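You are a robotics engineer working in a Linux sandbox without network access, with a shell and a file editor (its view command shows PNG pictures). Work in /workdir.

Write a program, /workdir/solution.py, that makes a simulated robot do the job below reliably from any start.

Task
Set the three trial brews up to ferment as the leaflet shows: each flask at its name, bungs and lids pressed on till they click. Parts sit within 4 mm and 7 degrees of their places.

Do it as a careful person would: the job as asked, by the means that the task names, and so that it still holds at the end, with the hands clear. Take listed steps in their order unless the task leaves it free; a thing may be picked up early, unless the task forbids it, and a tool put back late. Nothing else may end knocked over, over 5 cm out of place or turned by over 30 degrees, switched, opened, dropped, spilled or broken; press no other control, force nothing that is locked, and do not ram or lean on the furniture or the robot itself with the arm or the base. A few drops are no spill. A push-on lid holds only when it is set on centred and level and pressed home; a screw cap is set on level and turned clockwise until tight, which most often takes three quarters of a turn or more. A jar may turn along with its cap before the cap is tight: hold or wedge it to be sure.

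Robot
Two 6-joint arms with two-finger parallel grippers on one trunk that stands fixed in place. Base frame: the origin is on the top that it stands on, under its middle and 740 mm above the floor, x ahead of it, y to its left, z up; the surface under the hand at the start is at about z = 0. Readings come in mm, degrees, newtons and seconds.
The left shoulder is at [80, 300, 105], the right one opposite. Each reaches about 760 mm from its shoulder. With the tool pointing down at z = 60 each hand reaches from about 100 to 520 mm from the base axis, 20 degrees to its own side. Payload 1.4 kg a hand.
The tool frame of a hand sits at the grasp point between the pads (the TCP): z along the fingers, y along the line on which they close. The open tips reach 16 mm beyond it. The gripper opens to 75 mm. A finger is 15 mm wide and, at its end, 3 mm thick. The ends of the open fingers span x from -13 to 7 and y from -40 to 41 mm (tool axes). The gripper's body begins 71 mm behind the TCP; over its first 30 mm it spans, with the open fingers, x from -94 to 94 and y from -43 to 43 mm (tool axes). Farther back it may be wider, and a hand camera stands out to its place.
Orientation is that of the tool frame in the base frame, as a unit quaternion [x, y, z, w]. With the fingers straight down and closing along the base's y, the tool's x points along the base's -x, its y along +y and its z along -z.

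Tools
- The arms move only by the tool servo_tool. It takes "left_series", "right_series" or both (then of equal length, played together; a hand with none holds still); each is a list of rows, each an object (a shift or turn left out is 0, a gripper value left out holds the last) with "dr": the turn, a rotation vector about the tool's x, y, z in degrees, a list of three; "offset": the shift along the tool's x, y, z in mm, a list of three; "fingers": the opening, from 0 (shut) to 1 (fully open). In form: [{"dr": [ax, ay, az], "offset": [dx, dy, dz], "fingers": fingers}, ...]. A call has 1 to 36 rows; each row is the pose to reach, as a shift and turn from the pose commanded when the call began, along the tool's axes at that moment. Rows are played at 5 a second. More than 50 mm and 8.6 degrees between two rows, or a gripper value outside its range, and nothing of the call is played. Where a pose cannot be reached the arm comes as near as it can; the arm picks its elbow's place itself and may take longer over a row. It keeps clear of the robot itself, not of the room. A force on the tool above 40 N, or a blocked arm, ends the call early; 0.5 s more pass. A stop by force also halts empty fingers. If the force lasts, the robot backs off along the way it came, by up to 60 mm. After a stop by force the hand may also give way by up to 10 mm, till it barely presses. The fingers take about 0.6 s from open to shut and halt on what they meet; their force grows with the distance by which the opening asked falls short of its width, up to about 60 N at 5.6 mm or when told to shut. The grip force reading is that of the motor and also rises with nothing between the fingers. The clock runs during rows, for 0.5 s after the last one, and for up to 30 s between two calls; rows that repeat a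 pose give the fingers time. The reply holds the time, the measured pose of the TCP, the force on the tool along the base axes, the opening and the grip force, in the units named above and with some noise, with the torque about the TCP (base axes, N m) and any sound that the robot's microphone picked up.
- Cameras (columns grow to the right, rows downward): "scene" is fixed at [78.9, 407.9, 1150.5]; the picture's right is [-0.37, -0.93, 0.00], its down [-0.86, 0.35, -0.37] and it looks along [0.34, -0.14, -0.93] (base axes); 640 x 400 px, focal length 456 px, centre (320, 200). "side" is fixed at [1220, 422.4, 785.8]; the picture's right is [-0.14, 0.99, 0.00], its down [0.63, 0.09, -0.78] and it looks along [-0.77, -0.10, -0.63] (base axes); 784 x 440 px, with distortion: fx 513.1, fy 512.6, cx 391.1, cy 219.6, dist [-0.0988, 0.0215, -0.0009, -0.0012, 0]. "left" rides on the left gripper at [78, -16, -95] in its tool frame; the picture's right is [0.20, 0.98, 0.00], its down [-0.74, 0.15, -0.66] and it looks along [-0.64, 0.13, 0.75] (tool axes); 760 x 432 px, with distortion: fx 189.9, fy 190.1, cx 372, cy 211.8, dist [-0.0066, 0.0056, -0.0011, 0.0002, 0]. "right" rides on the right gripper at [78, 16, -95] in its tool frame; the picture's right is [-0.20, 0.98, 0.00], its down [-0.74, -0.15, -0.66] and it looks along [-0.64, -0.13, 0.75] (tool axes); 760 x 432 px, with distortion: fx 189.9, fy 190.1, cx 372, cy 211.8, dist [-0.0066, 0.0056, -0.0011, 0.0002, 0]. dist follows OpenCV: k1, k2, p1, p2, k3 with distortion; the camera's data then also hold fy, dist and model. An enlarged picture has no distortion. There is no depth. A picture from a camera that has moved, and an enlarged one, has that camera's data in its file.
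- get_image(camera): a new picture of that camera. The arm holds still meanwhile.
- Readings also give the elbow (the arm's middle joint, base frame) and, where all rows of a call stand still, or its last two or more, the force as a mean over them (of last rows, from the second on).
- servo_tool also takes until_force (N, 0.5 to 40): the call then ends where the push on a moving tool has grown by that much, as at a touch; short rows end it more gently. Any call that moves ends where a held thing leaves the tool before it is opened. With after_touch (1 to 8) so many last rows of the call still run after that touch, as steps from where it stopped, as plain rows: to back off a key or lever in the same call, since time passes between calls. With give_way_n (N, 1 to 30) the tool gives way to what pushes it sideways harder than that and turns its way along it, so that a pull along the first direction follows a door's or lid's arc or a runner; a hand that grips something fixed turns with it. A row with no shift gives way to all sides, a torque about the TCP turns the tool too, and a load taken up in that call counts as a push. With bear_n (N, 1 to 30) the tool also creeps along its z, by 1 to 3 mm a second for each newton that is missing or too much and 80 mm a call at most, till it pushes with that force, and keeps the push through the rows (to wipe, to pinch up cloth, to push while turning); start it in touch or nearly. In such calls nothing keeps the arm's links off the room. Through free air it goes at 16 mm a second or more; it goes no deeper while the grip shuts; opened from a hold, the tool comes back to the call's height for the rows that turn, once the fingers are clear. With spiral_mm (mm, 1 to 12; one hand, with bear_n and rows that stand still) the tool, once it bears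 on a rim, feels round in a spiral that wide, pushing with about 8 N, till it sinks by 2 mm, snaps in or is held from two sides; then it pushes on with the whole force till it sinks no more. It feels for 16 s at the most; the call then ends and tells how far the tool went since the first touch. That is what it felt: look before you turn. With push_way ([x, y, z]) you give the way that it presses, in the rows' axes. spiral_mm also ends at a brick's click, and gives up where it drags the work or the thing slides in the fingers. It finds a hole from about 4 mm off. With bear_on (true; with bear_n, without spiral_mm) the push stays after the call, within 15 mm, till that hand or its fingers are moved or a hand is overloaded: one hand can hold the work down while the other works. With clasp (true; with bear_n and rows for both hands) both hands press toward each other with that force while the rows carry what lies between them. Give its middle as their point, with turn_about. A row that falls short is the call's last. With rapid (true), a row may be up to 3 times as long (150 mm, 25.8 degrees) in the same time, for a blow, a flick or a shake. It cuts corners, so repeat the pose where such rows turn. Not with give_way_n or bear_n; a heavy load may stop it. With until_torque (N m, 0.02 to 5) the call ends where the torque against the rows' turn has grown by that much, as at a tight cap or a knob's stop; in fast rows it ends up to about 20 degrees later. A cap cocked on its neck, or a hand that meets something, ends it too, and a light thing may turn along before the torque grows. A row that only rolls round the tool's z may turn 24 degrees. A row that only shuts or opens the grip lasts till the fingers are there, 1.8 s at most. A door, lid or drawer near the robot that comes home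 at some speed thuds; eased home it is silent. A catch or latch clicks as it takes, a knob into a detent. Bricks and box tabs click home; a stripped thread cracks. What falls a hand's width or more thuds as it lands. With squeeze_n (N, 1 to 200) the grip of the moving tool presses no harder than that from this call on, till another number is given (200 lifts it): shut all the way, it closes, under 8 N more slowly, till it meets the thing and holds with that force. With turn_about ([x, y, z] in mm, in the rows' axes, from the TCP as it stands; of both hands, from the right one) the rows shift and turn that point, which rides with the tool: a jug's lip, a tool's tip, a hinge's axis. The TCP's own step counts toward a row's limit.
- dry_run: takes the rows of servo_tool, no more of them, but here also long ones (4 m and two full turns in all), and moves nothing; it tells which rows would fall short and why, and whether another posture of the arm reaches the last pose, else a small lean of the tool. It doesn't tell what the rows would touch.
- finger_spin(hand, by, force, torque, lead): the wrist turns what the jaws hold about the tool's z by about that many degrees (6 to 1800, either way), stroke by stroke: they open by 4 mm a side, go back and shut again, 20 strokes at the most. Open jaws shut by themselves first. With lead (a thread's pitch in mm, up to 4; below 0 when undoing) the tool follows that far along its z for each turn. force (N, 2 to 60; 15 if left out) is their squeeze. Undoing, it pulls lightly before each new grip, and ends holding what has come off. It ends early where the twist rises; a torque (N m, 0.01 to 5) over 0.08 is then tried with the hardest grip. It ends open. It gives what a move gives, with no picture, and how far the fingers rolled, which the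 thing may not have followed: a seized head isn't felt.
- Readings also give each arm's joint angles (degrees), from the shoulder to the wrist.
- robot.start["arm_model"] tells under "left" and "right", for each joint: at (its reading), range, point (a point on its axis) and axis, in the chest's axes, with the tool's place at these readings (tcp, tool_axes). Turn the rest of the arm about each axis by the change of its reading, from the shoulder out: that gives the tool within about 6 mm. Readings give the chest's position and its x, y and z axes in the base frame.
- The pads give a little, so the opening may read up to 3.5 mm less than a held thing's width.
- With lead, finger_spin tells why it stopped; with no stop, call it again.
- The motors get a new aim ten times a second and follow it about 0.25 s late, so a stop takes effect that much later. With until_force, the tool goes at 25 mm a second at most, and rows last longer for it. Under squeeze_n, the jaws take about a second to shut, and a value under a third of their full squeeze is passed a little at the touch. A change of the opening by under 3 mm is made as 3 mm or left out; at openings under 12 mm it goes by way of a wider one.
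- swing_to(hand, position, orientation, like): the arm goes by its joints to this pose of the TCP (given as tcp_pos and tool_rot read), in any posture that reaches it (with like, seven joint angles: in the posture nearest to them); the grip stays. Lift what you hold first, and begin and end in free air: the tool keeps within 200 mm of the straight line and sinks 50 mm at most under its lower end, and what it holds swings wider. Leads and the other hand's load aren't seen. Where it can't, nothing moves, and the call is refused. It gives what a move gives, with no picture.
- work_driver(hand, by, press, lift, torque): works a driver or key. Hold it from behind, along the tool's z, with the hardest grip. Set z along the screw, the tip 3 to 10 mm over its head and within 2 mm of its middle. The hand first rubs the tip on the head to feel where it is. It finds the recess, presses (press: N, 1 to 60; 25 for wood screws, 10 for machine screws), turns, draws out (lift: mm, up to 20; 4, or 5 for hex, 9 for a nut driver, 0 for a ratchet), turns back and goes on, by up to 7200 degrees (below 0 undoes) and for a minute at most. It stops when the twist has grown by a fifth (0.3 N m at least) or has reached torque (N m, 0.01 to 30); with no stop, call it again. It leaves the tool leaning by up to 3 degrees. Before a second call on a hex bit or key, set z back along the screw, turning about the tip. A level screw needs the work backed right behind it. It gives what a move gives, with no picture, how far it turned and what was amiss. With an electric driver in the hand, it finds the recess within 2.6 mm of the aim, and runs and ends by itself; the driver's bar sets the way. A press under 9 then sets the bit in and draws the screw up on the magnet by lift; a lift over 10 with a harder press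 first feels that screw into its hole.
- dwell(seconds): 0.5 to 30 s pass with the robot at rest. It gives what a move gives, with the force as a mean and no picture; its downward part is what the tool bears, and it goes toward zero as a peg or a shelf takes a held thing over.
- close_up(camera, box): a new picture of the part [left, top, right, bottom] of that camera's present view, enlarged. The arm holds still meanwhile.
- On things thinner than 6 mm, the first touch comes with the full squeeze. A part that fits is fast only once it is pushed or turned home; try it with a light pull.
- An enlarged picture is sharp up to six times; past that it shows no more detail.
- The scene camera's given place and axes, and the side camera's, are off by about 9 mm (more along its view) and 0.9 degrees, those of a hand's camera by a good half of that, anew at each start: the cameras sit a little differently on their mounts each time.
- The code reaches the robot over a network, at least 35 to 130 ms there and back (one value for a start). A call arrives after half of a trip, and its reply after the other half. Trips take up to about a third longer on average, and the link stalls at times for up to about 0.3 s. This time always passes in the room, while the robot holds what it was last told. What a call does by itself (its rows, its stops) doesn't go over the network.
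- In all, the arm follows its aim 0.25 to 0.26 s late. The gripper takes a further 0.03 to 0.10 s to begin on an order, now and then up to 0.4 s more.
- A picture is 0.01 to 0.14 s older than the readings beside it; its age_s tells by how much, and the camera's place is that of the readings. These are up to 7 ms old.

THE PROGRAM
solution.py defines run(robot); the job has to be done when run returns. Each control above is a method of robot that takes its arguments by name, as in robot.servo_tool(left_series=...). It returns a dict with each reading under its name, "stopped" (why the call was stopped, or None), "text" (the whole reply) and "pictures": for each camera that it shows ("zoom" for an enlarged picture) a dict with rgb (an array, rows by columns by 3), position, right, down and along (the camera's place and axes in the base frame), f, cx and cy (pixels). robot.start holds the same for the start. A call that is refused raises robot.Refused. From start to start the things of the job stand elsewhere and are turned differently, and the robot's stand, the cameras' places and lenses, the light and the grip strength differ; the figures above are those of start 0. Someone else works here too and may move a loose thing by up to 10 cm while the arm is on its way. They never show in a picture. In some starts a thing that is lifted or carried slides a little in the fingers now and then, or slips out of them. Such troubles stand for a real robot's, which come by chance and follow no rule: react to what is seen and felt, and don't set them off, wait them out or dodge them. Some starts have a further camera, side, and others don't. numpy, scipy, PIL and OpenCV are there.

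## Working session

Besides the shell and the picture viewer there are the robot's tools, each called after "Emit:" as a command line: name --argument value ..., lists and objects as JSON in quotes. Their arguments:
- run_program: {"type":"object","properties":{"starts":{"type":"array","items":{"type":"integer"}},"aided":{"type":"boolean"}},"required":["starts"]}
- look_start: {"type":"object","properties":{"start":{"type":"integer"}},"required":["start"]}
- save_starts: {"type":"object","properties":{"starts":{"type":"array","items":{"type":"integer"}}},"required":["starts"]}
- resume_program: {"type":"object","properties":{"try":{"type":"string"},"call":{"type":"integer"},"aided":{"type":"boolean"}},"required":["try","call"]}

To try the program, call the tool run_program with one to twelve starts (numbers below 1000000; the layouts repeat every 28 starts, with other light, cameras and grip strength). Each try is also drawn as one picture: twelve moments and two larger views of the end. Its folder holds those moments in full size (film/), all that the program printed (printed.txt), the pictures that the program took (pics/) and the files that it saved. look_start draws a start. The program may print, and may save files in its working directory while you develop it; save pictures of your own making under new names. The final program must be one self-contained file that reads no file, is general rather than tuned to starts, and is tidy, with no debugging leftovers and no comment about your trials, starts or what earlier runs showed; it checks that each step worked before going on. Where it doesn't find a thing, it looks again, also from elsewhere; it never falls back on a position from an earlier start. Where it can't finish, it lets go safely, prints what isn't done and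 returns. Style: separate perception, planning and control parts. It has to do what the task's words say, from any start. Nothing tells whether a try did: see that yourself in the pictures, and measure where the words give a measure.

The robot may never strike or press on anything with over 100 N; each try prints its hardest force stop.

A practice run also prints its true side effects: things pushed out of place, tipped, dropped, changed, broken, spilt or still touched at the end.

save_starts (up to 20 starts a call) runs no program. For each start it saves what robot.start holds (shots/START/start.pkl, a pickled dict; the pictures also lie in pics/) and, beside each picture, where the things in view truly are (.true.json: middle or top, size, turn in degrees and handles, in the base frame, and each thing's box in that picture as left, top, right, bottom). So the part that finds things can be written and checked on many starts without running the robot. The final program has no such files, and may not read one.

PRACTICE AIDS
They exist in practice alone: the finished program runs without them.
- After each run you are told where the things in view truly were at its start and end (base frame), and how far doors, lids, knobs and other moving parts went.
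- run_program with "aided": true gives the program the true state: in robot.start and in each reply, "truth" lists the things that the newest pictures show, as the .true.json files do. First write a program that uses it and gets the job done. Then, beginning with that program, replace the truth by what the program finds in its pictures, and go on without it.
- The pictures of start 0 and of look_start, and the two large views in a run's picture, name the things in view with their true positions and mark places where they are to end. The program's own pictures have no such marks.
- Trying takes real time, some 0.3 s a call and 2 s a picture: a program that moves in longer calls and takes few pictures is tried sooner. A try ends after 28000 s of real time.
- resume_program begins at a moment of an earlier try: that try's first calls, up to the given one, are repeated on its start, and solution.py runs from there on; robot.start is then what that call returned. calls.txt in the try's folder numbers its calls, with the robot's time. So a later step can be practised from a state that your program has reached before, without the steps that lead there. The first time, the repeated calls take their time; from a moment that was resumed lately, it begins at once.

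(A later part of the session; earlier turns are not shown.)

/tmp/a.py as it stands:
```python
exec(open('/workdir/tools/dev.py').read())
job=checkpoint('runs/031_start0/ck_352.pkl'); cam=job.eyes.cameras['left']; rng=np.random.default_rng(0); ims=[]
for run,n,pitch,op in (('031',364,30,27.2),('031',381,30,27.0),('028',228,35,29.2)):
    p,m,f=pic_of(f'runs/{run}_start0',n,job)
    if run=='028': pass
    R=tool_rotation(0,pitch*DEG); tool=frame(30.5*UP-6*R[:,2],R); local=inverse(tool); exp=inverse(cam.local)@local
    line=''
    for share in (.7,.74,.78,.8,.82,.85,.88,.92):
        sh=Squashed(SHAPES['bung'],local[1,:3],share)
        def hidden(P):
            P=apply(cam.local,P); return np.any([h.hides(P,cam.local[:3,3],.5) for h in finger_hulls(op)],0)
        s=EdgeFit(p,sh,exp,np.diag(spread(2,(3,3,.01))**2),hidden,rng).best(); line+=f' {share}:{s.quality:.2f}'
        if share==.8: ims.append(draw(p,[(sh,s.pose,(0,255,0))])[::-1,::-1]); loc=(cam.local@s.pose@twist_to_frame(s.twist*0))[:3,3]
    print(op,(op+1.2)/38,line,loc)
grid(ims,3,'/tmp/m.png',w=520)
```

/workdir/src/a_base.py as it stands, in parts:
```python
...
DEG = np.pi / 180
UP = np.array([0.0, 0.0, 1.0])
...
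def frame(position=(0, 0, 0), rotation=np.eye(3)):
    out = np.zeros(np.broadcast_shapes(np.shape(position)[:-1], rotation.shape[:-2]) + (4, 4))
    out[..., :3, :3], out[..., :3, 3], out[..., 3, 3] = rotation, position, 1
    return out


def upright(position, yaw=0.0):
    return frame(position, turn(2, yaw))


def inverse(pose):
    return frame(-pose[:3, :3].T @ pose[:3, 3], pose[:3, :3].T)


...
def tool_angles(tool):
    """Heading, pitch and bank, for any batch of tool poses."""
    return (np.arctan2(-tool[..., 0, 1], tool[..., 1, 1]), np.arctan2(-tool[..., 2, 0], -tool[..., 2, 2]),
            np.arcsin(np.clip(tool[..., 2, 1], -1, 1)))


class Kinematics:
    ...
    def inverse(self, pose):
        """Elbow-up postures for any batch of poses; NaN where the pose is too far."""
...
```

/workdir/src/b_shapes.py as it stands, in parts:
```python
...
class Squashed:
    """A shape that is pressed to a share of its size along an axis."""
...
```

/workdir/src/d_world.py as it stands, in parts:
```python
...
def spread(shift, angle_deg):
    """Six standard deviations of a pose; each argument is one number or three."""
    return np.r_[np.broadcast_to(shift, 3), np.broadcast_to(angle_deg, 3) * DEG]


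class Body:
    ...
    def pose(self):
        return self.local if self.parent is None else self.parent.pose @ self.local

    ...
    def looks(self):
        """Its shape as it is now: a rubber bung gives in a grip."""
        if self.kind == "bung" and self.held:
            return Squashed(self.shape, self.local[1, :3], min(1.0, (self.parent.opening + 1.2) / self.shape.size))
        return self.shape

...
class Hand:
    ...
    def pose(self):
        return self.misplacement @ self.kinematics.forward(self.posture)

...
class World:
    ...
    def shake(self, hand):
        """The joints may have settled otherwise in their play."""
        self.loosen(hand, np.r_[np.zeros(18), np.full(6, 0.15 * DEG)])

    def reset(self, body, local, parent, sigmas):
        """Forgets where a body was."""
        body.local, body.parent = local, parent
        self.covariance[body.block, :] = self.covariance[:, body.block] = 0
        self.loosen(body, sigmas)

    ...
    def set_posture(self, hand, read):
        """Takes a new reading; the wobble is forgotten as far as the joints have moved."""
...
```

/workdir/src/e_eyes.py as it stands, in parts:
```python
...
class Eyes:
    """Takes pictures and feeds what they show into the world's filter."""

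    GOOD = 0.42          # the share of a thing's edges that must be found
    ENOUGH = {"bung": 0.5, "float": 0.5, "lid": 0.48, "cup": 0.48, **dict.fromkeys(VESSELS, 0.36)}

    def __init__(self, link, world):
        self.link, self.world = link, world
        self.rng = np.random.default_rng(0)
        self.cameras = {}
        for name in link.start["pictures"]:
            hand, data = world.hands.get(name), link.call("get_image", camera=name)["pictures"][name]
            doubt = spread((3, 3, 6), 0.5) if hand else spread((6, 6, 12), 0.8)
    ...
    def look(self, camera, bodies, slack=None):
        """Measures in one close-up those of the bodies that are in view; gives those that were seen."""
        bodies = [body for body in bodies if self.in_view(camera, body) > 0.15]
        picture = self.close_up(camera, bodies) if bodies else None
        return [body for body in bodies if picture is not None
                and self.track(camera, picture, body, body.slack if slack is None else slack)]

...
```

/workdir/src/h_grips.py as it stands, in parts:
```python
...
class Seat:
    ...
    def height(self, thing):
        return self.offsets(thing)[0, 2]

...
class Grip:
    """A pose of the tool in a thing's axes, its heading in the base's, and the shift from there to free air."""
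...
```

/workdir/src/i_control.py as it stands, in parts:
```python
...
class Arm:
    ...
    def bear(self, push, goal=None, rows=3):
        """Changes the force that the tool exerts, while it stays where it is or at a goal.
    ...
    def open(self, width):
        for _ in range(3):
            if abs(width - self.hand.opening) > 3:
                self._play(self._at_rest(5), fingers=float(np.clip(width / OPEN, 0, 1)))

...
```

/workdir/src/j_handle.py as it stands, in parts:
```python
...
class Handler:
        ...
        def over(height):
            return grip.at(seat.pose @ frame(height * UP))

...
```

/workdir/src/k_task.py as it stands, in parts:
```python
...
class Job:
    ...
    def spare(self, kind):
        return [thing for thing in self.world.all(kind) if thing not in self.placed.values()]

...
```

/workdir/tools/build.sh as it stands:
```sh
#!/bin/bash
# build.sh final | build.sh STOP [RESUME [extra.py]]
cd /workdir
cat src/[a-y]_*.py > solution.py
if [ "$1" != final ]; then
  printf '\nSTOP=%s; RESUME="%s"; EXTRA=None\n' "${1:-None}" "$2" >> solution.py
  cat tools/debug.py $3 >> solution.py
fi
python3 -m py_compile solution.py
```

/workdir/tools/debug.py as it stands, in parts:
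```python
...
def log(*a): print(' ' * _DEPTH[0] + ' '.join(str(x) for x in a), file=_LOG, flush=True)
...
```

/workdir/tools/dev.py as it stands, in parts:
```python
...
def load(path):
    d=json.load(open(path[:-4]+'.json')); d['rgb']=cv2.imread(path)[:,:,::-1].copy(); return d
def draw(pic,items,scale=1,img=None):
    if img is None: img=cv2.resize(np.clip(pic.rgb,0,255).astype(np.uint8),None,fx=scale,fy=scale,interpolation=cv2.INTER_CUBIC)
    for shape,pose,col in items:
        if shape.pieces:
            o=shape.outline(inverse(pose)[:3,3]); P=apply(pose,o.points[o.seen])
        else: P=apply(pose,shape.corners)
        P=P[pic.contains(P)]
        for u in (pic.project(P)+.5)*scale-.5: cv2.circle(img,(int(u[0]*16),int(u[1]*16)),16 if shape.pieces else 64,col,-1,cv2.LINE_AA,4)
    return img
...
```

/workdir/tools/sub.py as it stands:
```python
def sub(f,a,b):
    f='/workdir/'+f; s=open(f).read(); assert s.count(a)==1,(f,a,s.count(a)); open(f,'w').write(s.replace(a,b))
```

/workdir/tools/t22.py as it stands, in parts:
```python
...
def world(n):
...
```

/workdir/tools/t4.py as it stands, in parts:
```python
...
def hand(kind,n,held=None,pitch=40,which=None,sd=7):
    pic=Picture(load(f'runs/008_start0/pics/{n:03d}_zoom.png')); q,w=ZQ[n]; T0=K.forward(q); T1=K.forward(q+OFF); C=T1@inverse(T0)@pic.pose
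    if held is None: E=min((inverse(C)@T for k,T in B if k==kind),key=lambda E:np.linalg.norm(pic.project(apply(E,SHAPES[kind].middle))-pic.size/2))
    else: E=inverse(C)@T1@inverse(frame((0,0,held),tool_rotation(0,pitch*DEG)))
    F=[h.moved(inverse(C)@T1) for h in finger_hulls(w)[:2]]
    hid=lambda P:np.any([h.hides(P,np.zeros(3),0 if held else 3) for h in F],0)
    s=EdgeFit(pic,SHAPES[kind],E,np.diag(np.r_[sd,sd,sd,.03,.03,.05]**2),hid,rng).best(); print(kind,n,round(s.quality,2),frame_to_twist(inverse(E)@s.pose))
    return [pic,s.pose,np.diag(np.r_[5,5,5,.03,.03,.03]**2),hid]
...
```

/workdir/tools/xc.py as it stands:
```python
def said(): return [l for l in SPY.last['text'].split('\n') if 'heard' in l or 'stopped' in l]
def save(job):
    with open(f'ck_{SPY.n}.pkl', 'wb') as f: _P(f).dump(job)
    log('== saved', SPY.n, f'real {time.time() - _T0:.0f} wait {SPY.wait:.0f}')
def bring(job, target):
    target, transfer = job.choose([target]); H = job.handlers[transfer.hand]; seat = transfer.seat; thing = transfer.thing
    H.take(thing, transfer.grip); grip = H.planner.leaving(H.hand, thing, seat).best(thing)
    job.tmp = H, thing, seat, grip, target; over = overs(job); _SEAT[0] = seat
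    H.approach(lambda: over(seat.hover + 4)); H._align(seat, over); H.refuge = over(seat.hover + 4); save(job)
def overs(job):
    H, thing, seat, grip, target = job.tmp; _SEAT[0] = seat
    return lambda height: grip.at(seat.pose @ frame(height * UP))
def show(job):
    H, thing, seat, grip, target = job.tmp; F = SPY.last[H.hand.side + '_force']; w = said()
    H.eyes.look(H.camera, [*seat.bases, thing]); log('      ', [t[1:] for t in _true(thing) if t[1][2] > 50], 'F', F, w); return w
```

View /tmp/m.png

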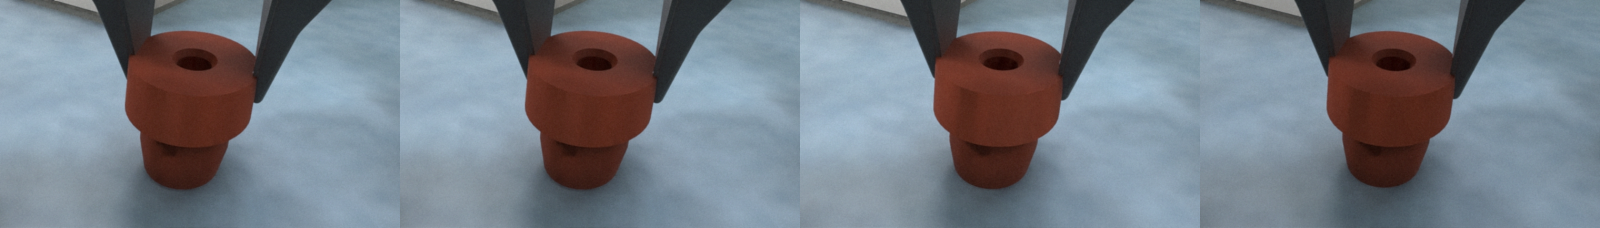

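```bash
cd /workdir && sed -i "s/        if shape.pieces:/        if getattr(shape,'pieces',1):/; s/16 if shape.pieces else 64/16 if getattr(shape,'pieces',1) else 64/" tools/dev.py && python3 /tmp/a.py
```

```text
27.2 0.7473684210526316  0.7:0.30 0.74:0.46 0.78:0.67 0.8:0.69 0.82:0.58 0.85:0.49 0.88:0.43 0.92:0.29 [16.33  0.55 31.36]
27.0 0.7421052631578947  0.7:0.33 0.74:0.44 0.78:0.64 0.8:0.70 0.82:0.61 0.85:0.48 0.88:0.44 0.92:0.28 [16.43 -0.33 32.53]
29.2 0.7999999999999999  0.7:0.35 0.74:0.53 0.78:0.72 0.8:0.78 0.82:0.68 0.85:0.54 0.88:0.43 0.92:0.38 [16.55 -0.56 29.62]
```

View /tmp/m.png

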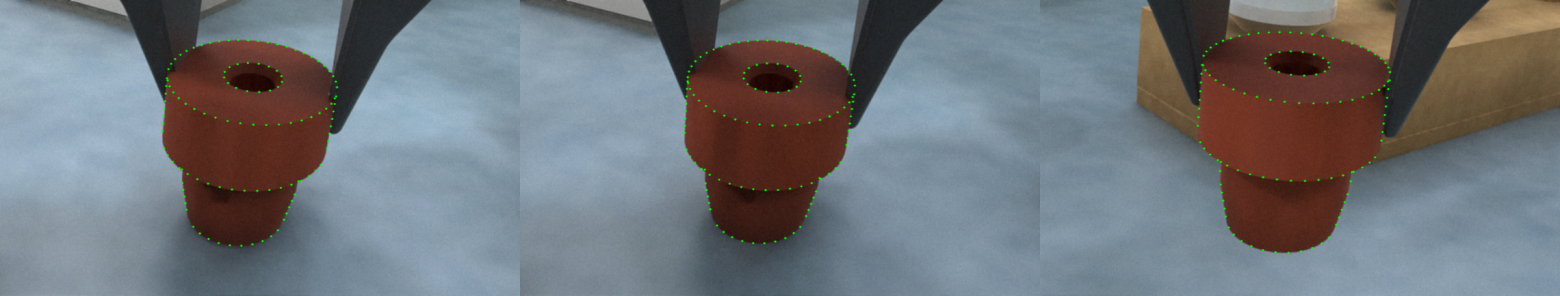

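```bash
cd /workdir && cat > /tmp/e.py <<'E'
exec(open('tools/sub.py').read())
sub('src/d_world.py','''            return Squashed(self.shape, self.local[1, :3], min(1.0, (self.parent.opening + 1.2) / self.shape.size))''','''            share = np.clip((self.parent.opening + 1.2) / self.shape.size, 0.8, 1)
            return Squashed(self.shape, self.local[1, :3], share)''')
sub('src/e_eyes.py','{"bung": 0.5,','{"bung": 0.46,')
E
python3 /tmp/e.py
cat >> tools/xc.py <<'E'
def adopt(job, run, n, target, near, height, side='left'):
    """takes up a state in the middle of a put"""
    H = job.handlers[job.world.hands[side]]; m = [m for m in pickle.load(open(f'/workdir/runs/{run}/moves.pkl', 'rb')) if m['n'] <= n][-1]
    SPY.n = n; H.hand.command, H.arm.push = m['cmds'][-1], m['push']; job.world.set_posture(H.hand, m['read']); H.hand.opening = 36.6
    thing = min(job.spare(target[0]), key=lambda t: np.linalg.norm(t.pose[:2, 3] - near)); seat = job.seat(*target)
    job.world.shake(H.hand); H.eyes.look(H.camera, seat.bases)
    job.world.reset(thing, inverse(H.hand.pose) @ seat.pose @ frame(height * UP), H.hand, spread(2, 2))
    job.tmp = H, thing, seat, Grip(thing, None, tool_angles(H.hand.pose)[0], 45 * UP), target; overs(job); show(job)
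E
cat > tools/x12.py <<'E'
def EXTRA(job):
    adopt(job, '031_start0', 315, ('bung', 'plum'), (168, -124), 6.5)
    H, thing, seat, grip, target = job.tmp; over = overs(job); arm = H.arm
    def twisted(a): T = over(seat.height(thing)); P = seat.pose; return P @ upright((0, 0, 0), a * DEG) @ inverse(P) @ T
    for force, a in ((27, 0), (27, 0), (27, 6), (27, -6), (27, 6), (27, -6), (4, 0), (16, 0), (23, 0), (27, 0)):
        arm.bear(-force * UP, twisted(a)); log(force, a)
        if show(job): break
E
tools/build.sh None /workdir/runs/031_start0/ck_266.pkl "tools/xc.py tools/x12.py"
```

```text
(no output)
```

Emit:
resume_program --try "runs/031_start0" --call 315 --aided true

```text
start 0: the program ran to its end; ended at 376 s after 12 calls; force stops 0; side effects: tb flask is still touched; tb bung is still touched; picture: runs/032_start0/film.png
truly, at the start (base frame, mm): flask stand middle [441.0, 209.0, 12.0], turned -139.0 degrees; cider flask middle [576.0, 471.0, 78.0], turned -145.0 degrees; plum wine flask middle [725.0, 341.0, 78.0], turned -140.0 degrees; ginger beer flask middle [659.0, 579.0, 78.0], turned -106.0 degrees; catch jar middle [628.0, 212.0, 58.0], turned -134.0 degrees; airlock cup middle [347.0, -98.0, 52.0], turned -99.0 degrees; airlock float middle [253.0, 36.0, 15.0], turned -136.0 degrees; airlock cup middle [335.0, -167.0, 52.0], turned -99.0 degrees; airlock float middle [94.0, 69.0, 15.0], turned -147.0 degrees; blow-off tube middle [370.0, -247.0, 88.0], turned 173.0 degrees; bored bung middle [391.0, -5.0, 14.0], turned -153.0 degrees; bored bung middle [277.0, -21.0, 14.0], turned -101.0 degrees; bored bung middle [168.0, -124.0, 14.0], turned -133.0 degrees; airlock lid middle [141.0, -39.0, 6.0],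 turned -133.0 degrees; airlock lid middle [128.0, -183.0, 6.0], turned -140.0 degrees; airlock holder middle [335.0, -172.0, 35.0], turned -99.0 degrees
truly, at the end (base frame, mm): flask stand middle [441.0, 209.0, 12.0], turned -139.0 degrees; cider flask middle [554.0, 300.0, 86.0], turned -167.0 degrees; plum wine flask middle [474.0, 230.0, 86.0], turned -162.0 degrees; ginger beer flask middle [393.0, 162.0, 86.0], turned -151.0 degrees; catch jar middle [328.0, 103.0, 66.0], turned -170.0 degrees; airlock cup middle [347.0, -98.0, 52.0], turned -99.0 degrees; airlock float middle [253.0, 36.0, 15.0], turned -136.0 degrees; airlock cup middle [335.0, -167.0, 52.0], turned -99.0 degrees; airlock float middle [94.0, 69.0, 15.0], turned -147.0 degrees; blow-off tube middle [370.0, -247.0, 88.0], turned 173.0 degrees; bored bung middle [391.0, -5.0, 14.0], turned -153.0 degrees; bored bung middle [393.0, 162.0, 161.0], turned -61.0 degrees; bored bung middle [474.0, 230.0, 161.0], turned -72.0 degrees; airlock lid middle [141.0, -39.0, 6.0], turned -133.0 degrees; airlock lid middle [128.0, -183.0, 6.0], turned -140.0 degrees; airlock holder middle [335.0, -172.0, 35.0], turned -99.0 degrees
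placed 0 calls 327 sim 376 real 113 wait 16 []
```

```bash
cd /workdir && cat $(ls -d runs/* | tail -1)/log.txt | cut -c1-170 | grep -v "bear\|glide"
```

```text
[316] left plum 57/57 at [-38.9   6.3   8. ] tilt 0.1
[317] left plum 60/60, bung 65/65 off [[-0.0, -0.9, 6.4]] tilt [-1.1  1.5] w 36.6
       [([474.0, 230.0, 86.0], [8.0, 163.0]), ([475.0, 230.0, 167.0], [152.0, 182.0])] F [2.3, 4.8, 27.0] []
27 0
[319] left plum 62/62, bung 68/69 off [[-0.2, -1.0, 6.3]] tilt [-0.7  1.9] w 36.6
       [([474.0, 230.0, 86.0], [8.0, 163.0]), ([475.0, 230.0, 167.0], [152.0, 182.0])] F [2.1, -1.9, 28.1] []
27 0
[321] left plum 64/64, bung 66/66 off [[-0.3, -1.0, 6.2]] tilt [-0.7  1.9] w 36.6
       [([474.0, 230.0, 86.0], [8.0, 163.0]), ([475.0, 230.0, 167.0], [152.0, 182.0])] F [-0.5, -0.5, 25.6] []
27 6
[323] left plum 63/63, bung 64/65 off [[-0.5, -1.1, 6.3]] tilt [-0.5  1.6] w 36.6
       [([474.0, 230.0, 86.0], [8.0, 163.0]), ([475.0, 230.0, 167.0], [152.0, 182.0])] F [0.6, 1.0, 24.8] []
27 -6
[325] left plum 65/65, bung 67/66 off [[-0.2, -0.3, 4.9]] tilt [-0.1 -0.2] w 36.2
       [([474.0, 229.0, 86.0], [8.0, 163.0]), ([474.0, 230.0, 166.0], [152.0, 181.0])] F [-2.9, -1.9, 24.5] []
!! 326 ['heard: snap']
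27 6
[327] left plum 56/56, bung 70/70 off [[1.4, 0.4, 0.0]] tilt [-0.6 -0.6] w 35.7
       [([474.0, 230.0, 86.0], [8.0, 163.0]), ([474.0, 230.0, 161.0], [147.0, 175.0])] F [1.7, 1.5, 24.2] ['heard: snap']
```

```bash
cd /workdir; wc -l src/* tools/debug.py tools/xc.py tools/build.sh; ls runs | tail -5; cat src/a_base.py
```

```text
   224 src/a_base.py
   388 src/b_shapes.py
   197 src/c_edges.py
   227 src/d_world.py
   235 src/e_eyes.py
   235 src/f_find.py
   194 src/g_plan.py
   244 src/h_grips.py
   155 src/i_control.py
   228 src/j_handle.py
   178 src/k_task.py
   117 tools/debug.py
    23 tools/xc.py
     9 tools/build.sh
  2654 total
028_start0
029_start0
030_start0
031_start0
032_start0
"""Sets up the three trial brews as the leaflet shows.

Parts of this file:
  MODEL       frames, the arm's kinematics and the shapes of the things
  PERCEPTION  finding things in pictures, and a filter that calibrates arm and cameras from them
  PLANNING    grips and collision-free ways
  CONTROL     moving the soft arm exactly, and pressing with it
  TASK        the leaflet's steps, each checked before the next

Lengths are in mm and angles in radians, unless a name says otherwise.
"""
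import contextlib
import itertools
import re

import cv2
import numpy as np
from scipy.ndimage import gaussian_filter1d
from scipy.sparse.csgraph import dijkstra
from scipy.spatial import ConvexHull, KDTree
from scipy.spatial.transform import Rotation

DEG = np.pi / 180
UP = np.array([0.0, 0.0, 1.0])


class Failure(Exception):
    """A step that can't be done as things stand."""


class Link:
    """The robot, with its refusals turned into failures and a count of the clicks that it heard."""

    def __init__(self, robot):
        self.robot, self.start, self.clicks = robot, robot.start, 0

    def call(self, control, **arguments):
        try:
            reply = getattr(self.robot, control)(**arguments)
        except self.robot.Refused as refusal:
            raise Failure(f"{control} was refused: {refusal}") from None
        self.clicks += bool(re.search("heard:.*(snap|click)", reply["text"]))
        return reply


# ======================================================================================
# MODEL: frames
# ======================================================================================

def unit(v):
    return v / np.maximum(np.linalg.norm(v, axis=-1, keepdims=True), 1e-9)


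def wrap(angle):
    return (angle + np.pi) % (2 * np.pi) - np.pi


def turn(axis, angle):
    """Rotation matrices about x, y or z (axis 0, 1, 2), for any shape of angle."""
    c, s = np.cos(angle), np.sin(angle)
    i, j = (axis + 1) % 3, (axis + 2) % 3
    out = np.zeros(np.shape(angle) + (3, 3))
    out[..., axis, axis] = 1
    out[..., i, i] = out[..., j, j] = c
    out[..., j, i] = s
    out[..., i, j] = -s
    return out


def frame(position=(0, 0, 0), rotation=np.eye(3)):
    out = np.zeros(np.broadcast_shapes(np.shape(position)[:-1], rotation.shape[:-2]) + (4, 4))
    out[..., :3, :3], out[..., :3, 3], out[..., 3, 3] = rotation, position, 1
    return out


def upright(position, yaw=0.0):
    return frame(position, turn(2, yaw))


def inverse(pose):
    return frame(-pose[:3, :3].T @ pose[:3, 3], pose[:3, :3].T)


def apply(pose, points):
    return np.asarray(points, float) @ pose[:3, :3].T + pose[:3, 3]


def shifted(pose, shift):
    return frame(pose[..., :3, 3] + shift, pose[..., :3, :3])


def twist_to_frame(twist):
    return frame(twist[:3], cv2.Rodrigues(np.array(twist[3:], float))[0])


def frame_to_twist(pose):
    return np.r_[pose[:3, 3], Rotation.from_matrix(pose[:3, :3]).as_rotvec()]


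def yaw_of(pose):
    return np.arctan2(pose[1, 0], pose[0, 0])


def tilt_of(pose):
    return np.arccos(np.clip(pose[2, 2], -1, 1))


def cross_matrix(v):
    return np.array([[0, -v[2], v[1]], [v[2], 0, -v[0]], [-v[1], v[0], 0]])


def adjoint(pose):
    """Carries a small twist from the axes of pose into those of its parent."""
    out = np.zeros((6, 6))
    out[:3, :3] = out[3:, 3:] = pose[:3, :3]
    out[:3, 3:] = cross_matrix(pose[:3, 3]) @ pose[:3, :3]
    return out


# ======================================================================================
# MODEL: the arm
# ======================================================================================

TOOL_DOWN = np.diag([-1.0, 1.0, -1.0])


def tool_rotation(heading, pitch, bank=0.0):
    """A tool that leans from straight down by pitch towards heading, its closing line off level by bank."""
    return turn(2, heading) @ turn(0, bank) @ turn(1, -np.asarray(pitch)) @ TOOL_DOWN


def tool_angles(tool):
    """Heading, pitch and bank, for any batch of tool poses."""
    return (np.arctan2(-tool[..., 0, 1], tool[..., 1, 1]), np.arctan2(-tool[..., 2, 0], -tool[..., 2, 2]),
            np.arcsin(np.clip(tool[..., 2, 1], -1, 1)))


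class Kinematics:
    """One arm. Joints are counted from the posture with the upper arm up and the tool down."""

    AXES = (2, 1, 1, 1, 0, 2)
    LINKS = np.array([[20, 0, 105], [0, 0, 264], [245, 0, 60], [0, 0, -74], [0, 0, 0], [-44, 0, -166.3]])
    MASSES = ((1, (0, 0, 132), 1.47), (2, (122, 0, 54), 0.98), (3, (0, 0, -50), 0.47),
              (4, (0, 0, -10), 0.4), (5, (0, 0, -70), 0.7))
    STIFFNESS = np.array([80.0, 80, 80, 10, 10, 10])                 # N m per radian
    # How far a moving joint stops short: without load, and for each N m of its motor.
    FRICTION = np.array([[0.25, 0.12, 0.1, 0.1, 0.32, 0.4], [0.05, 0.067, 0.065, 0.28, 0.28, 0.28]]) * DEG

    def __init__(self, side):
        self.side = side
        self.sign = 1 if side == "left" else -1
        self.base = np.array([60.0, 300 * self.sign, 0])
        self.low = np.array([-160.5 - 12.5 * self.sign, -88, -88, -178, -88, -118]) * DEG
        self.high = np.array([160.5 - 12.5 * self.sign, 118, 85, -2, 88, 118]) * DEG

    def from_reading(self, angles):
        a, s = angles, self.sign
        return np.array([-s * a[0], a[1], a[3] - 90, a[4] - 90, s * (a[5] - 90), s * a[6]]) * DEG

    def to_reading(self, q):
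        q, s = np.degrees(q).tolist(), self.sign
        return [-s * q[0], q[1], 0.0, q[2] + 90, q[3] + 90, s * q[4] + 90, s * q[5]]

    def links(self, q):
        """Origins and rotations of the six links, and the TCP, for any batch of postures."""
        q = np.asarray(q, float)
        origin, rotation = np.broadcast_to(self.base, q.shape[:-1] + (3,)), np.eye(3)
        origins, rotations = [], []
        for j, axis in enumerate(self.AXES):
            rotation = rotation @ turn(axis, q[..., j])
            origins.append(origin)
            rotations.append(rotation)
            origin = origin + rotation @ self.LINKS[j]
        return np.stack(origins, -2), np.stack(rotations, -3), origin

    def forward(self, q):
        _, rotations, tcp = self.links(q)
        return frame(tcp, rotations[..., 5, :, :] @ TOOL_DOWN)

    def jacobian(self, q):
        """The TCP's shift and turn in base axes for each joint."""
        origins, rotations, tcp = self.links(q)
        axes = rotations[np.arange(6), :, self.AXES]
        return np.vstack([np.cross(axes, tcp - origins).T, axes.T])

    def lag_for(self, q, force):
        """How far the motors must aim ahead for the TCP to exert a force."""
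        return 1e-3 * self.jacobian(q)[:3].T @ force / self.STIFFNESS

    def friction(self, q, lag):
        return self.FRICTION[0] + self.FRICTION[1] * np.abs(self.STIFFNESS * lag - self.gravity_torque(q))

    def gravity_torque(self, q):
        origins, rotations, _ = self.links(q)
        axes = rotations[np.arange(6), :, self.AXES]
        torque = np.zeros(6)
        for link, centre, mass in self.MASSES:
            arms = origins[link] + rotations[link] @ centre - origins[:link + 1]
            torque[:link + 1] -= 9.81e-3 * mass * (axes[:link + 1] * np.cross(arms, UP)).sum(1)
        return torque

    def inverse(self, pose):
        """Elbow-up postures for any batch of poses; NaN where the pose is too far."""
        flange = pose[..., :3, :3] @ TOOL_DOWN
        wrist = pose[..., :3, 3] - flange @ self.LINKS[5] - self.base
        bearing = np.arctan2(wrist[..., 1], wrist[..., 0])
        rest = turn(2, -bearing) @ flange
        pitch = np.arctan2(rest[..., 0, 2], rest[..., 2, 2])
        swing = np.arcsin(np.clip(-rest[..., 1, 2], -1, 1))
        roll = np.arctan2(rest[..., 1, 0], rest[..., 1, 1])
        upper, fore, drop = self.LINKS[1, 2], np.linalg.norm(self.LINKS[2]), -self.LINKS[3, 2]
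        out = np.hypot(wrist[..., 0], wrist[..., 1]) - self.LINKS[0, 0] + drop * np.sin(pitch)
        height = wrist[..., 2] - self.LINKS[0, 2] + drop * np.cos(pitch)
        cosine = (out ** 2 + height ** 2 - upper ** 2 - fore ** 2) / (2 * upper * fore)
        bend = np.arccos(np.where(np.abs(cosine) <= 1, cosine, np.nan))
        shoulder = np.arctan2(out, height) - np.arctan2(fore * np.sin(bend), upper + fore * np.cos(bend))
        elbow = bend - np.arctan2(self.LINKS[2, 0], self.LINKS[2, 2])
        return np.stack([bearing, shoulder, elbow, pitch - shoulder - elbow, swing, roll], -1)

    def room(self, q):
        """How far the nearest joint is from its limit; below 0 if the posture can't be had."""
        return np.nan_to_num(np.minimum(q - self.low, self.high - q), nan=-1.0).min(-1)
```

```bash
cd /workdir; cat src/i_control.py
```

```text
# ======================================================================================
# CONTROL: moving a soft arm exactly
# ======================================================================================

class Stopped(Failure):
    """The robot ended a move early."""


class Arm:
    """Drives one arm. Goals are true poses; the commands lead them by what friction and load take away."""

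    ROW_SHIFT, ROW_TURN, ROWS = 50.0, 8.6 * DEG, 36
    READING_WEIGHTS = 1 / np.array([0.1, 0.1, 0.1, 0.001, 0.001, 0.001]) ** 2

    def __init__(self, link, world, side):
        self.link, self.world, self.side = link, world, side
        self.hand = world.hands[side]
        self.kinematics = self.hand.kinematics
        self.push = np.zeros(3)          # the force that the tool is to exert
        self.bias = np.zeros(6)          # what the last approaches fell short by
        self.in_step = False             # whether the commanded pose is known exactly
        self._read(link.start)
        self.hand.command = self.hand.read

    def _read(self, reply):
        """The joint angles are coarse; the tool's pose sharpens them."""
        posture = self.kinematics.from_reading(reply[self.side + "_joint angles"])
        tool, jacobian = self.kinematics.forward(posture), self.kinematics.jacobian(posture)
        turned = Rotation.from_quat(reply[self.side + "_tool_rot"]) * Rotation.from_matrix(tool[:3, :3].T)
        miss = np.r_[reply[self.side + "_tcp_pos"] - tool[:3, 3], turned.as_rotvec()]
        weighted = jacobian.T * self.READING_WEIGHTS
        step = np.linalg.solve(weighted @ jacobian + np.eye(6) / (0.04 * DEG) ** 2, weighted @ miss)
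        self.world.set_posture(self.hand, posture + step)
        self.hand.opening, self.grip_force = reply[self.side + "_width"], reply[self.side + "_finger_force"]

    def synchronise(self):
        """Makes the robot's commanded pose, from which rows are counted, a known one. Needs free air."""
        if self.in_step:
            return
        posture = self._commands([self.hand.posture], [np.zeros(6)])[0]
        tool = self.kinematics.forward(posture)
        self._read(self.link.call("swing_to", hand=self.side, position=tool[:3, 3].tolist(),
                                  orientation=Rotation.from_matrix(tool[:3, :3]).as_quat().tolist(),
                                  like=self.kinematics.to_reading(posture)))
        self.hand.command, self.in_step = posture, True

    def _commands(self, postures, ways):
        """What to command to have true postures, with the joints moving the given ways (-1 to 1)."""
        commands = []
        for posture, way in zip(postures, ways):
            lag = self.kinematics.lag_for(posture, self.push)
            lag += way * self.kinematics.friction(posture, lag) + self.bias
            commands.append(posture - self.hand.departure(posture - self.hand.errors[0], lag) + lag)
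        return np.clip(commands, self.kinematics.low + 0.3 * DEG, self.kinematics.high - 0.3 * DEG)

    def _row_lengths(self, postures):
        """The steps between postures, as shares of the longest row."""
        tools = self.kinematics.forward(postures)
        shifts = np.linalg.norm(np.diff(tools[:, :3, 3], axis=0), axis=1)
        turns = Rotation.from_matrix(tools[:-1, :3, :3].transpose(0, 2, 1) @ tools[1:, :3, :3]).magnitude()
        return np.maximum(shifts / self.ROW_SHIFT, turns / self.ROW_TURN)

    def _play(self, commands, fingers=None, **options):
        path = np.vstack([self.hand.command, commands])
        path = np.concatenate([np.linspace(a, b, int(length / 0.9) + 2)[1:]
                               for (a, b), length in zip(itertools.pairwise(path), self._row_lengths(path))])
        for batch in np.array_split(path, 1 + (len(path) - 1) // self.ROWS):
            twists = [frame_to_twist(inverse(self.kinematics.forward(self.hand.command)) @ tool)
                      for tool in self.kinematics.forward(batch)]
            rows = [{"offset": twist[:3].tolist(), "dr": np.degrees(twist[3:]).tolist()} for twist in twists]
            if fingers is not None:
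                rows = [{**row, "fingers": fingers} for row in rows]
            reply = self.link.call("servo_tool", **{self.side + "_series": rows}, **options)
            self.hand.command = batch[-1]
            self._read(reply)
            if reply["stopped"]:
                self.hand.command, self.bias, self.in_step = self.hand.read, np.zeros(6), False
                raise Stopped(reply["stopped"])

    def _postures(self, poses):
        postures = self.hand.posture_for(poses)
        if np.any(self.hand.room(postures) < -2 * DEG):
            raise Failure("the arm can't reach there")
        return postures

    def follow_postures(self, postures, pace):
        """Goes from where the arm is through true postures, easing in and out. pace: share of the longest row."""
        postures = np.vstack([self.hand.posture, postures])
        along = np.r_[0, np.cumsum(self._row_lengths(postures) + 1e-9)]
        count = int(along[-1] / pace) + 5
        steps = np.minimum(np.minimum(np.arange(count) + 1, count - 0.5 - np.arange(count)), 4)
        marks = np.cumsum(steps) * along[-1] / steps.sum()
        rows, before = (np.array([np.interp(at, along, joint) for joint in postures.T]).T for at in (marks, marks - 0.2))
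        self._play(self._commands(rows, np.tanh((rows - before) / (0.15 * DEG))))

    def follow(self, poses, pace):
        self.bias = np.zeros(6)
        self.follow_postures(self._postures(poses), pace)

    def glide(self, goal, pace=0.15):
        """Goes straight to a pose."""
        start = self.hand.pose
        twist = frame_to_twist(inverse(start) @ goal)
        shares = np.linspace(0, 1, int(np.linalg.norm(twist[:3]) / 8) + 2)[1:]
        self.follow_postures(self._postures(np.array([start @ twist_to_frame(s * twist) for s in shares])), pace)

    def rise(self, height):
        """Goes straight up to a height, leaning the tool out as far as the wrist needs."""
        start, postures = self.hand.pose, []
        leaned = frame(start[:3, 3], start[:3, :3] @ turn(1, -np.arange(60) * DEG))
        for lift in np.arange(5, height - start[2, 3], 5):
            choices = self.hand.posture_for(shifted(leaned, lift * UP))
            postures += list(choices[self.hand.room(choices) > 3 * DEG][:1])
        if postures:
            self.follow_postures(postures, 0.4)

    def come_in(self, goal, start):
        """Backs off and brings every joint up to its goal from one side, so that friction acts as foreseen."""
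        end, begin = self._postures(np.array([goal, start]))
        way = np.where(np.abs(end - begin) > 0.2 * DEG, np.sign(end - begin), 1)
        run = way * np.maximum(np.abs(end - begin), 0.7 * DEG)
        postures = end - run * np.array([1, 1, 0.75, 0.5, 0.3, 0.15, 0.05, 0])[:, None]
        self._play(self._commands(postures, [np.sign(postures[0] - self.hand.posture)] * 2 + [way] * 6))
        self.bias += 0.6 * np.clip(end - self.hand.posture, -1.5 * DEG, 1.5 * DEG)

    def bear(self, push, goal=None, rows=3):
        """Changes the force that the tool exerts, while it stays where it is or at a goal.

        The force grows over several calls, lest the robot take the arm for blocked.
        """
        posture = self.hand.posture if goal is None else self._postures(goal)
        self.push = np.array(push, float)
        command = self._commands([posture], [np.zeros(6)])[0]
        self.world.shake(self.hand)
        lead_before, lead = self._row_lengths(np.array([self.hand.command, self.hand.read, command]))
        for aim in np.linspace(self.hand.command, command, max(int((lead - lead_before) / 0.95), 0) + 2)[1:]:
            self._play(np.vstack([np.linspace(self.hand.command, aim, rows + 1)[1:], aim]))

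    def _at_rest(self, rows):
        """Rows that keep the arm where it is, even when the gripper shakes its friction loose."""
        self.bias = np.zeros(6)
        return self._commands([self.hand.posture] * rows, np.zeros((rows, 6)))

    def open(self, width):
        for _ in range(3):
            if abs(width - self.hand.opening) > 3:
                self._play(self._at_rest(5), fingers=float(np.clip(width / OPEN, 0, 1)))

    def shut(self, squeeze):
        for _ in range(3):
            self._play(self._at_rest(10), fingers=0.0, squeeze_n=squeeze)
            if self.grip_force > 0.5 * squeeze:
                return
```

```bash
cd /workdir; cat src/j_handle.py
```

```text
# ======================================================================================
# CONTROL: taking, placing and pressing, guided by the cameras
# ======================================================================================

class Lost(Failure):
    """A thing isn't where it was thought to be."""

    def __init__(self, thing):
        super().__init__(f"the {thing.kind} isn't where it was")
        self.thing = thing


class Handler:
    """Handles things with one arm."""

    RAMP = np.array([0.35, 0.6, 0.8, 0.93, 1.05, 1.17, 1.3, 1.5])      # as shares of the force that clicks
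    MOST_FORCE = 36.0
    SLIPPED = spread(8, 12)

    def __init__(self, arm, finder, planner):
        self.arm, self.finder, self.planner = arm, finder, planner
        self.eyes, self.world, self.hand = finder.eyes, arm.world, arm.hand
        self.camera = self.eyes.cameras[arm.side]
        self.refuge = None          # while the hand is among things: a pose in free air straight behind it
        self.origin = None          # the seat that the held thing came from

    @property
    def load(self):
        return self.world.carried(self.hand)

    # ---------------------------------------------------------------- looking

    def look_about(self, camera):
        """Calibrates by the things in view, and sees to it that none of them has been moved."""
        picture = self.eyes.take(camera)
        seen = self.eyes.look_round(camera, picture)
        for thing in self.finder.strayed(camera, picture):
            if thing not in seen and not self.eyes.look(camera, [thing]):
                was = thing.pose
                if self.finder.find_again(thing, self.eyes.overhead) and np.abs(thing.pose - was)[:2, 3].max() > 8:
                    raise Failure(f"the {thing.kind} has been moved")

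    def watch(self, *bodies):
        """Measures bodies with the hand's camera, or else with another."""
        for camera in (self.camera, *self.eyes.fixed):
            seen = self.eyes.look(camera, bodies)
            bodies = [body for body in bodies if body not in seen]
        for body in bodies:
            if not (body.held and self.eyes.look(self.camera, [body], self.SLIPPED)):
                raise Lost(body)

    # ---------------------------------------------------------------- through the air

    def withdraw(self):
        if self.refuge is not None:
            self.arm.bias = np.zeros(6)
            self.arm.glide(self.refuge)
            self.refuge = None
        self.arm.synchronise()

    def _router(self):
        load = None if self.load is None else apply(self.load.local, self.load.shape.skin)
        sway = 0 if self.load is not None and self.load.kind in VESSELS else 25 * DEG
        return Router(Clearance(self.world, self.hand, self.hand.opening, load=load), self.eyes.rng, sway)

    def travel(self, goal, short=0):
        """Goes through free air to a goal, or stops short of it by so many steps."""
        self.withdraw()
        router = self._router()
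        corners = router.way(self.hand.pose, goal)
        stances = np.concatenate([router.line(a, b, 8)[1:] for a, b in itertools.pairwise(corners)])
        if len(stances) > 1.5 * short:
            self.arm.follow(router.poses(stances[:len(stances) - short]), 0.7 if router.sway else 0.45)

    def approach(self, goal):
        """Goes to where a function says, asking it again after a look from near by."""
        self.look_about(self.eyes.overhead)
        self.travel(goal(), short=10)
        self.look_about(self.camera)
        self.travel(goal())
        self.look_about(self.camera)

    def park(self, bearing):
        """Draws the hand in, high up, as near to a bearing (counted outwards) as there is room."""
        self.withdraw()
        router = self._router()
        pitch, bank = (42 * DEG, 0) if self.load is None else tool_angles(self.hand.pose)[1:]
        stances = np.array([(self.hand.kinematics.sign * (bearing + change * DEG), radius, height, 0, pitch, bank)
                            for change in sorted(range(-120, 121, 10), key=abs)
                            for radius, height in ((220, 310), (320, 330), (400, 330), (400, 260))])
        poses = router.poses(stances)
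        gaps, room = router.clearance.judge(poses)
        free = poses[(gaps > 30) & (room > 4 * DEG)]
        if not len(free):
            raise Failure("there is no room to park the arm")
        if np.linalg.norm((free[0] - self.hand.pose)[:3, 3]) > 25:
            self.travel(free[0])

    # ---------------------------------------------------------------- taking

    def take(self, thing, grip):
        hold = HOLDS[thing.kind]
        self.withdraw()
        self.arm.open(hold.opening)
        self.approach(lambda: shifted(grip.at(thing.pose), grip.away))
        self.watch(thing)
        self.refuge = self.hand.pose
        self.arm.glide(shifted(grip.at(thing.pose), 0.35 * grip.away))
        for allowed in (2, 2, 2.5, 3, 4):
            goal = grip.at(thing.pose)
            self.arm.come_in(goal, shifted(goal, 0.25 * grip.away))
            self.watch(thing)
            if np.linalg.norm((grip.at(thing.pose) - self.hand.pose)[:3, 3]) < allowed:
                return self._lift(thing, hold)
        raise Failure(f"the hand doesn't get to the {thing.kind}")

    def _lift(self, thing, hold):
        self.origin = present_seat(thing)
        self.arm.shut(hold.squeeze)
        self.world.attach(thing, self.hand)
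        self.world.loosen(thing, spread((1.5, 1.5, 0.7), (1, 1, 3)))
        if not self.has_hold() or not self.eyes.look(self.camera, [thing]):
            self.world.attach(thing, self.origin.base)
            self.arm.open(hold.opening)
            raise Lost(thing)
        self.refuge = shifted(self.hand.pose, self.origin.hover * UP)
        self.arm.push = hold.weight * UP
        self.withdraw()
        self.watch(thing)

    def has_hold(self):
        width = HOLDS[self.load.kind].width
        return 0.7 * width - 3 < self.hand.opening < width + 4

    # ---------------------------------------------------------------- placing

    def put(self, seat):
        """Sets the held thing on a seat, lets go, and makes sure that it sits there."""
        thing = self.load
        grips = self.planner.leaving(self.hand, thing, seat)
        if grips.score.max() < 0:
            raise Failure(f"the {thing.kind} can't be set down as it is held")
        grip = grips.best(thing)

        def over(height):
            return grip.at(seat.pose @ frame(height * UP))

        self.approach(lambda: over(seat.hover + 4))
        self._align(seat, over)
        self.refuge = over(seat.hover + 4)
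        self._lower(seat, over)
        fast = not seat.press or self._press(seat, over)
        self._let_go(seat, grip)
        self.watch(*seat.bases, *[thing] * (thing.kind != "float" or seat.base is None))
        if not (fast and seat.holds(thing)):
            raise Failure(f"the {thing.kind} doesn't sit as it should")
        self.world.settle(thing, seat)

    def _align(self, seat, over):
        """Brings the thing's tips to rest just above their openings."""
        thing, margin = self.load, 14.0
        for camera in self.eyes.fixed:
            self.eyes.look(camera, [*seat.bases, thing])
        self.watch(*seat.bases, thing)
        for allowed in (0.8, 0.8, 0.9, 1.0, 1.2, 1.4, 1.6, 2.0):
            height = seat.mouth + margin
            self.arm.come_in(over(height), over(height + 10))
            self.watch(*seat.bases, thing)
            margin = min(6 + abs(seat.height(thing) - height), 14)
            if margin < 8.5 and np.linalg.norm(seat.offsets(thing)[:, :2], axis=1).max() < allowed + 0.2 * seat.play:
                return
        raise Failure(f"the {thing.kind} doesn't come to rest over its place")

    def _lower(self, seat, over):
        thing = self.load
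        top = seat.height(thing)
        for height in np.linspace(top, seat.rest, int((top - seat.rest) / 12) + 2)[1:]:
            self.arm.glide(over(height), 0.08)
            self.eyes.look(self.camera, [*seat.bases, thing])
            if seat.height(thing) > height + 5:
                raise Failure(f"the {thing.kind} catches on the way in")
        if not seat.rest:
            self.arm.bear(-2 * UP, rows=4)

    def _press(self, seat, over):
        """Presses harder and harder, with the thing kept centred and level. Tells whether it clicked."""
        thing, clicks = self.load, self.arm.link.clicks
        sideways = np.zeros(3)
        self.arm.bias = np.zeros(6)
        for force in np.tile(np.minimum(seat.press * self.RAMP, self.MOST_FORCE), 3):
            for _ in range(2):
                with contextlib.suppress(Stopped):
                    self.arm.bear(sideways - force * UP, over(max(seat.height(thing), 0)))
                if self.arm.link.clicks > clicks:
                    return True
                self.eyes.look(self.camera, [*seat.bases, thing])
                miss = seat.pose[:3, :2] @ seat.offsets(thing)[0, :2]
                sideways = np.clip(0.85 * sideways - 1.2 * miss, -5, 5)
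                if np.linalg.norm(miss) < 1.1:
                    break
        return False

    def _let_go(self, seat, grip):
        thing = self.load
        self.arm.bear(np.zeros(3), rows=5)
        self.arm.open(HOLDS[thing.kind].opening)
        self.world.attach(thing, seat.base)
        self.world.reset(thing, shifted(thing.local, -seat.height(thing) * UP), seat.base, spread(2, 2))
        self.refuge = shifted(self.hand.pose, grip.away)
        self.withdraw()

    def put_aside(self):
        """Sets the held thing back where it came from, or else on the bench."""
        for seat in [self.origin] + self.planner.bench_seats(self.load, [self.hand])[:20]:
            if self.planner.leaving(self.hand, self.load, seat).score.max() >= 0:
                return self.put(seat)
        raise Failure(f"there is no place to set the {self.load.kind} down")

    def notice_drop(self):
        """If the fingers have lost what they held, it is taken to be on the bench below; gives it."""
        thing = self.load
        if thing is None or self.has_hold():
            return None
        self.world.reset(thing, upright(thing.pose[:3, 3] * (1, 1, 0)), None, Finder.ON_BENCH)
        self.arm.push = np.zeros(3)
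        return thing
```

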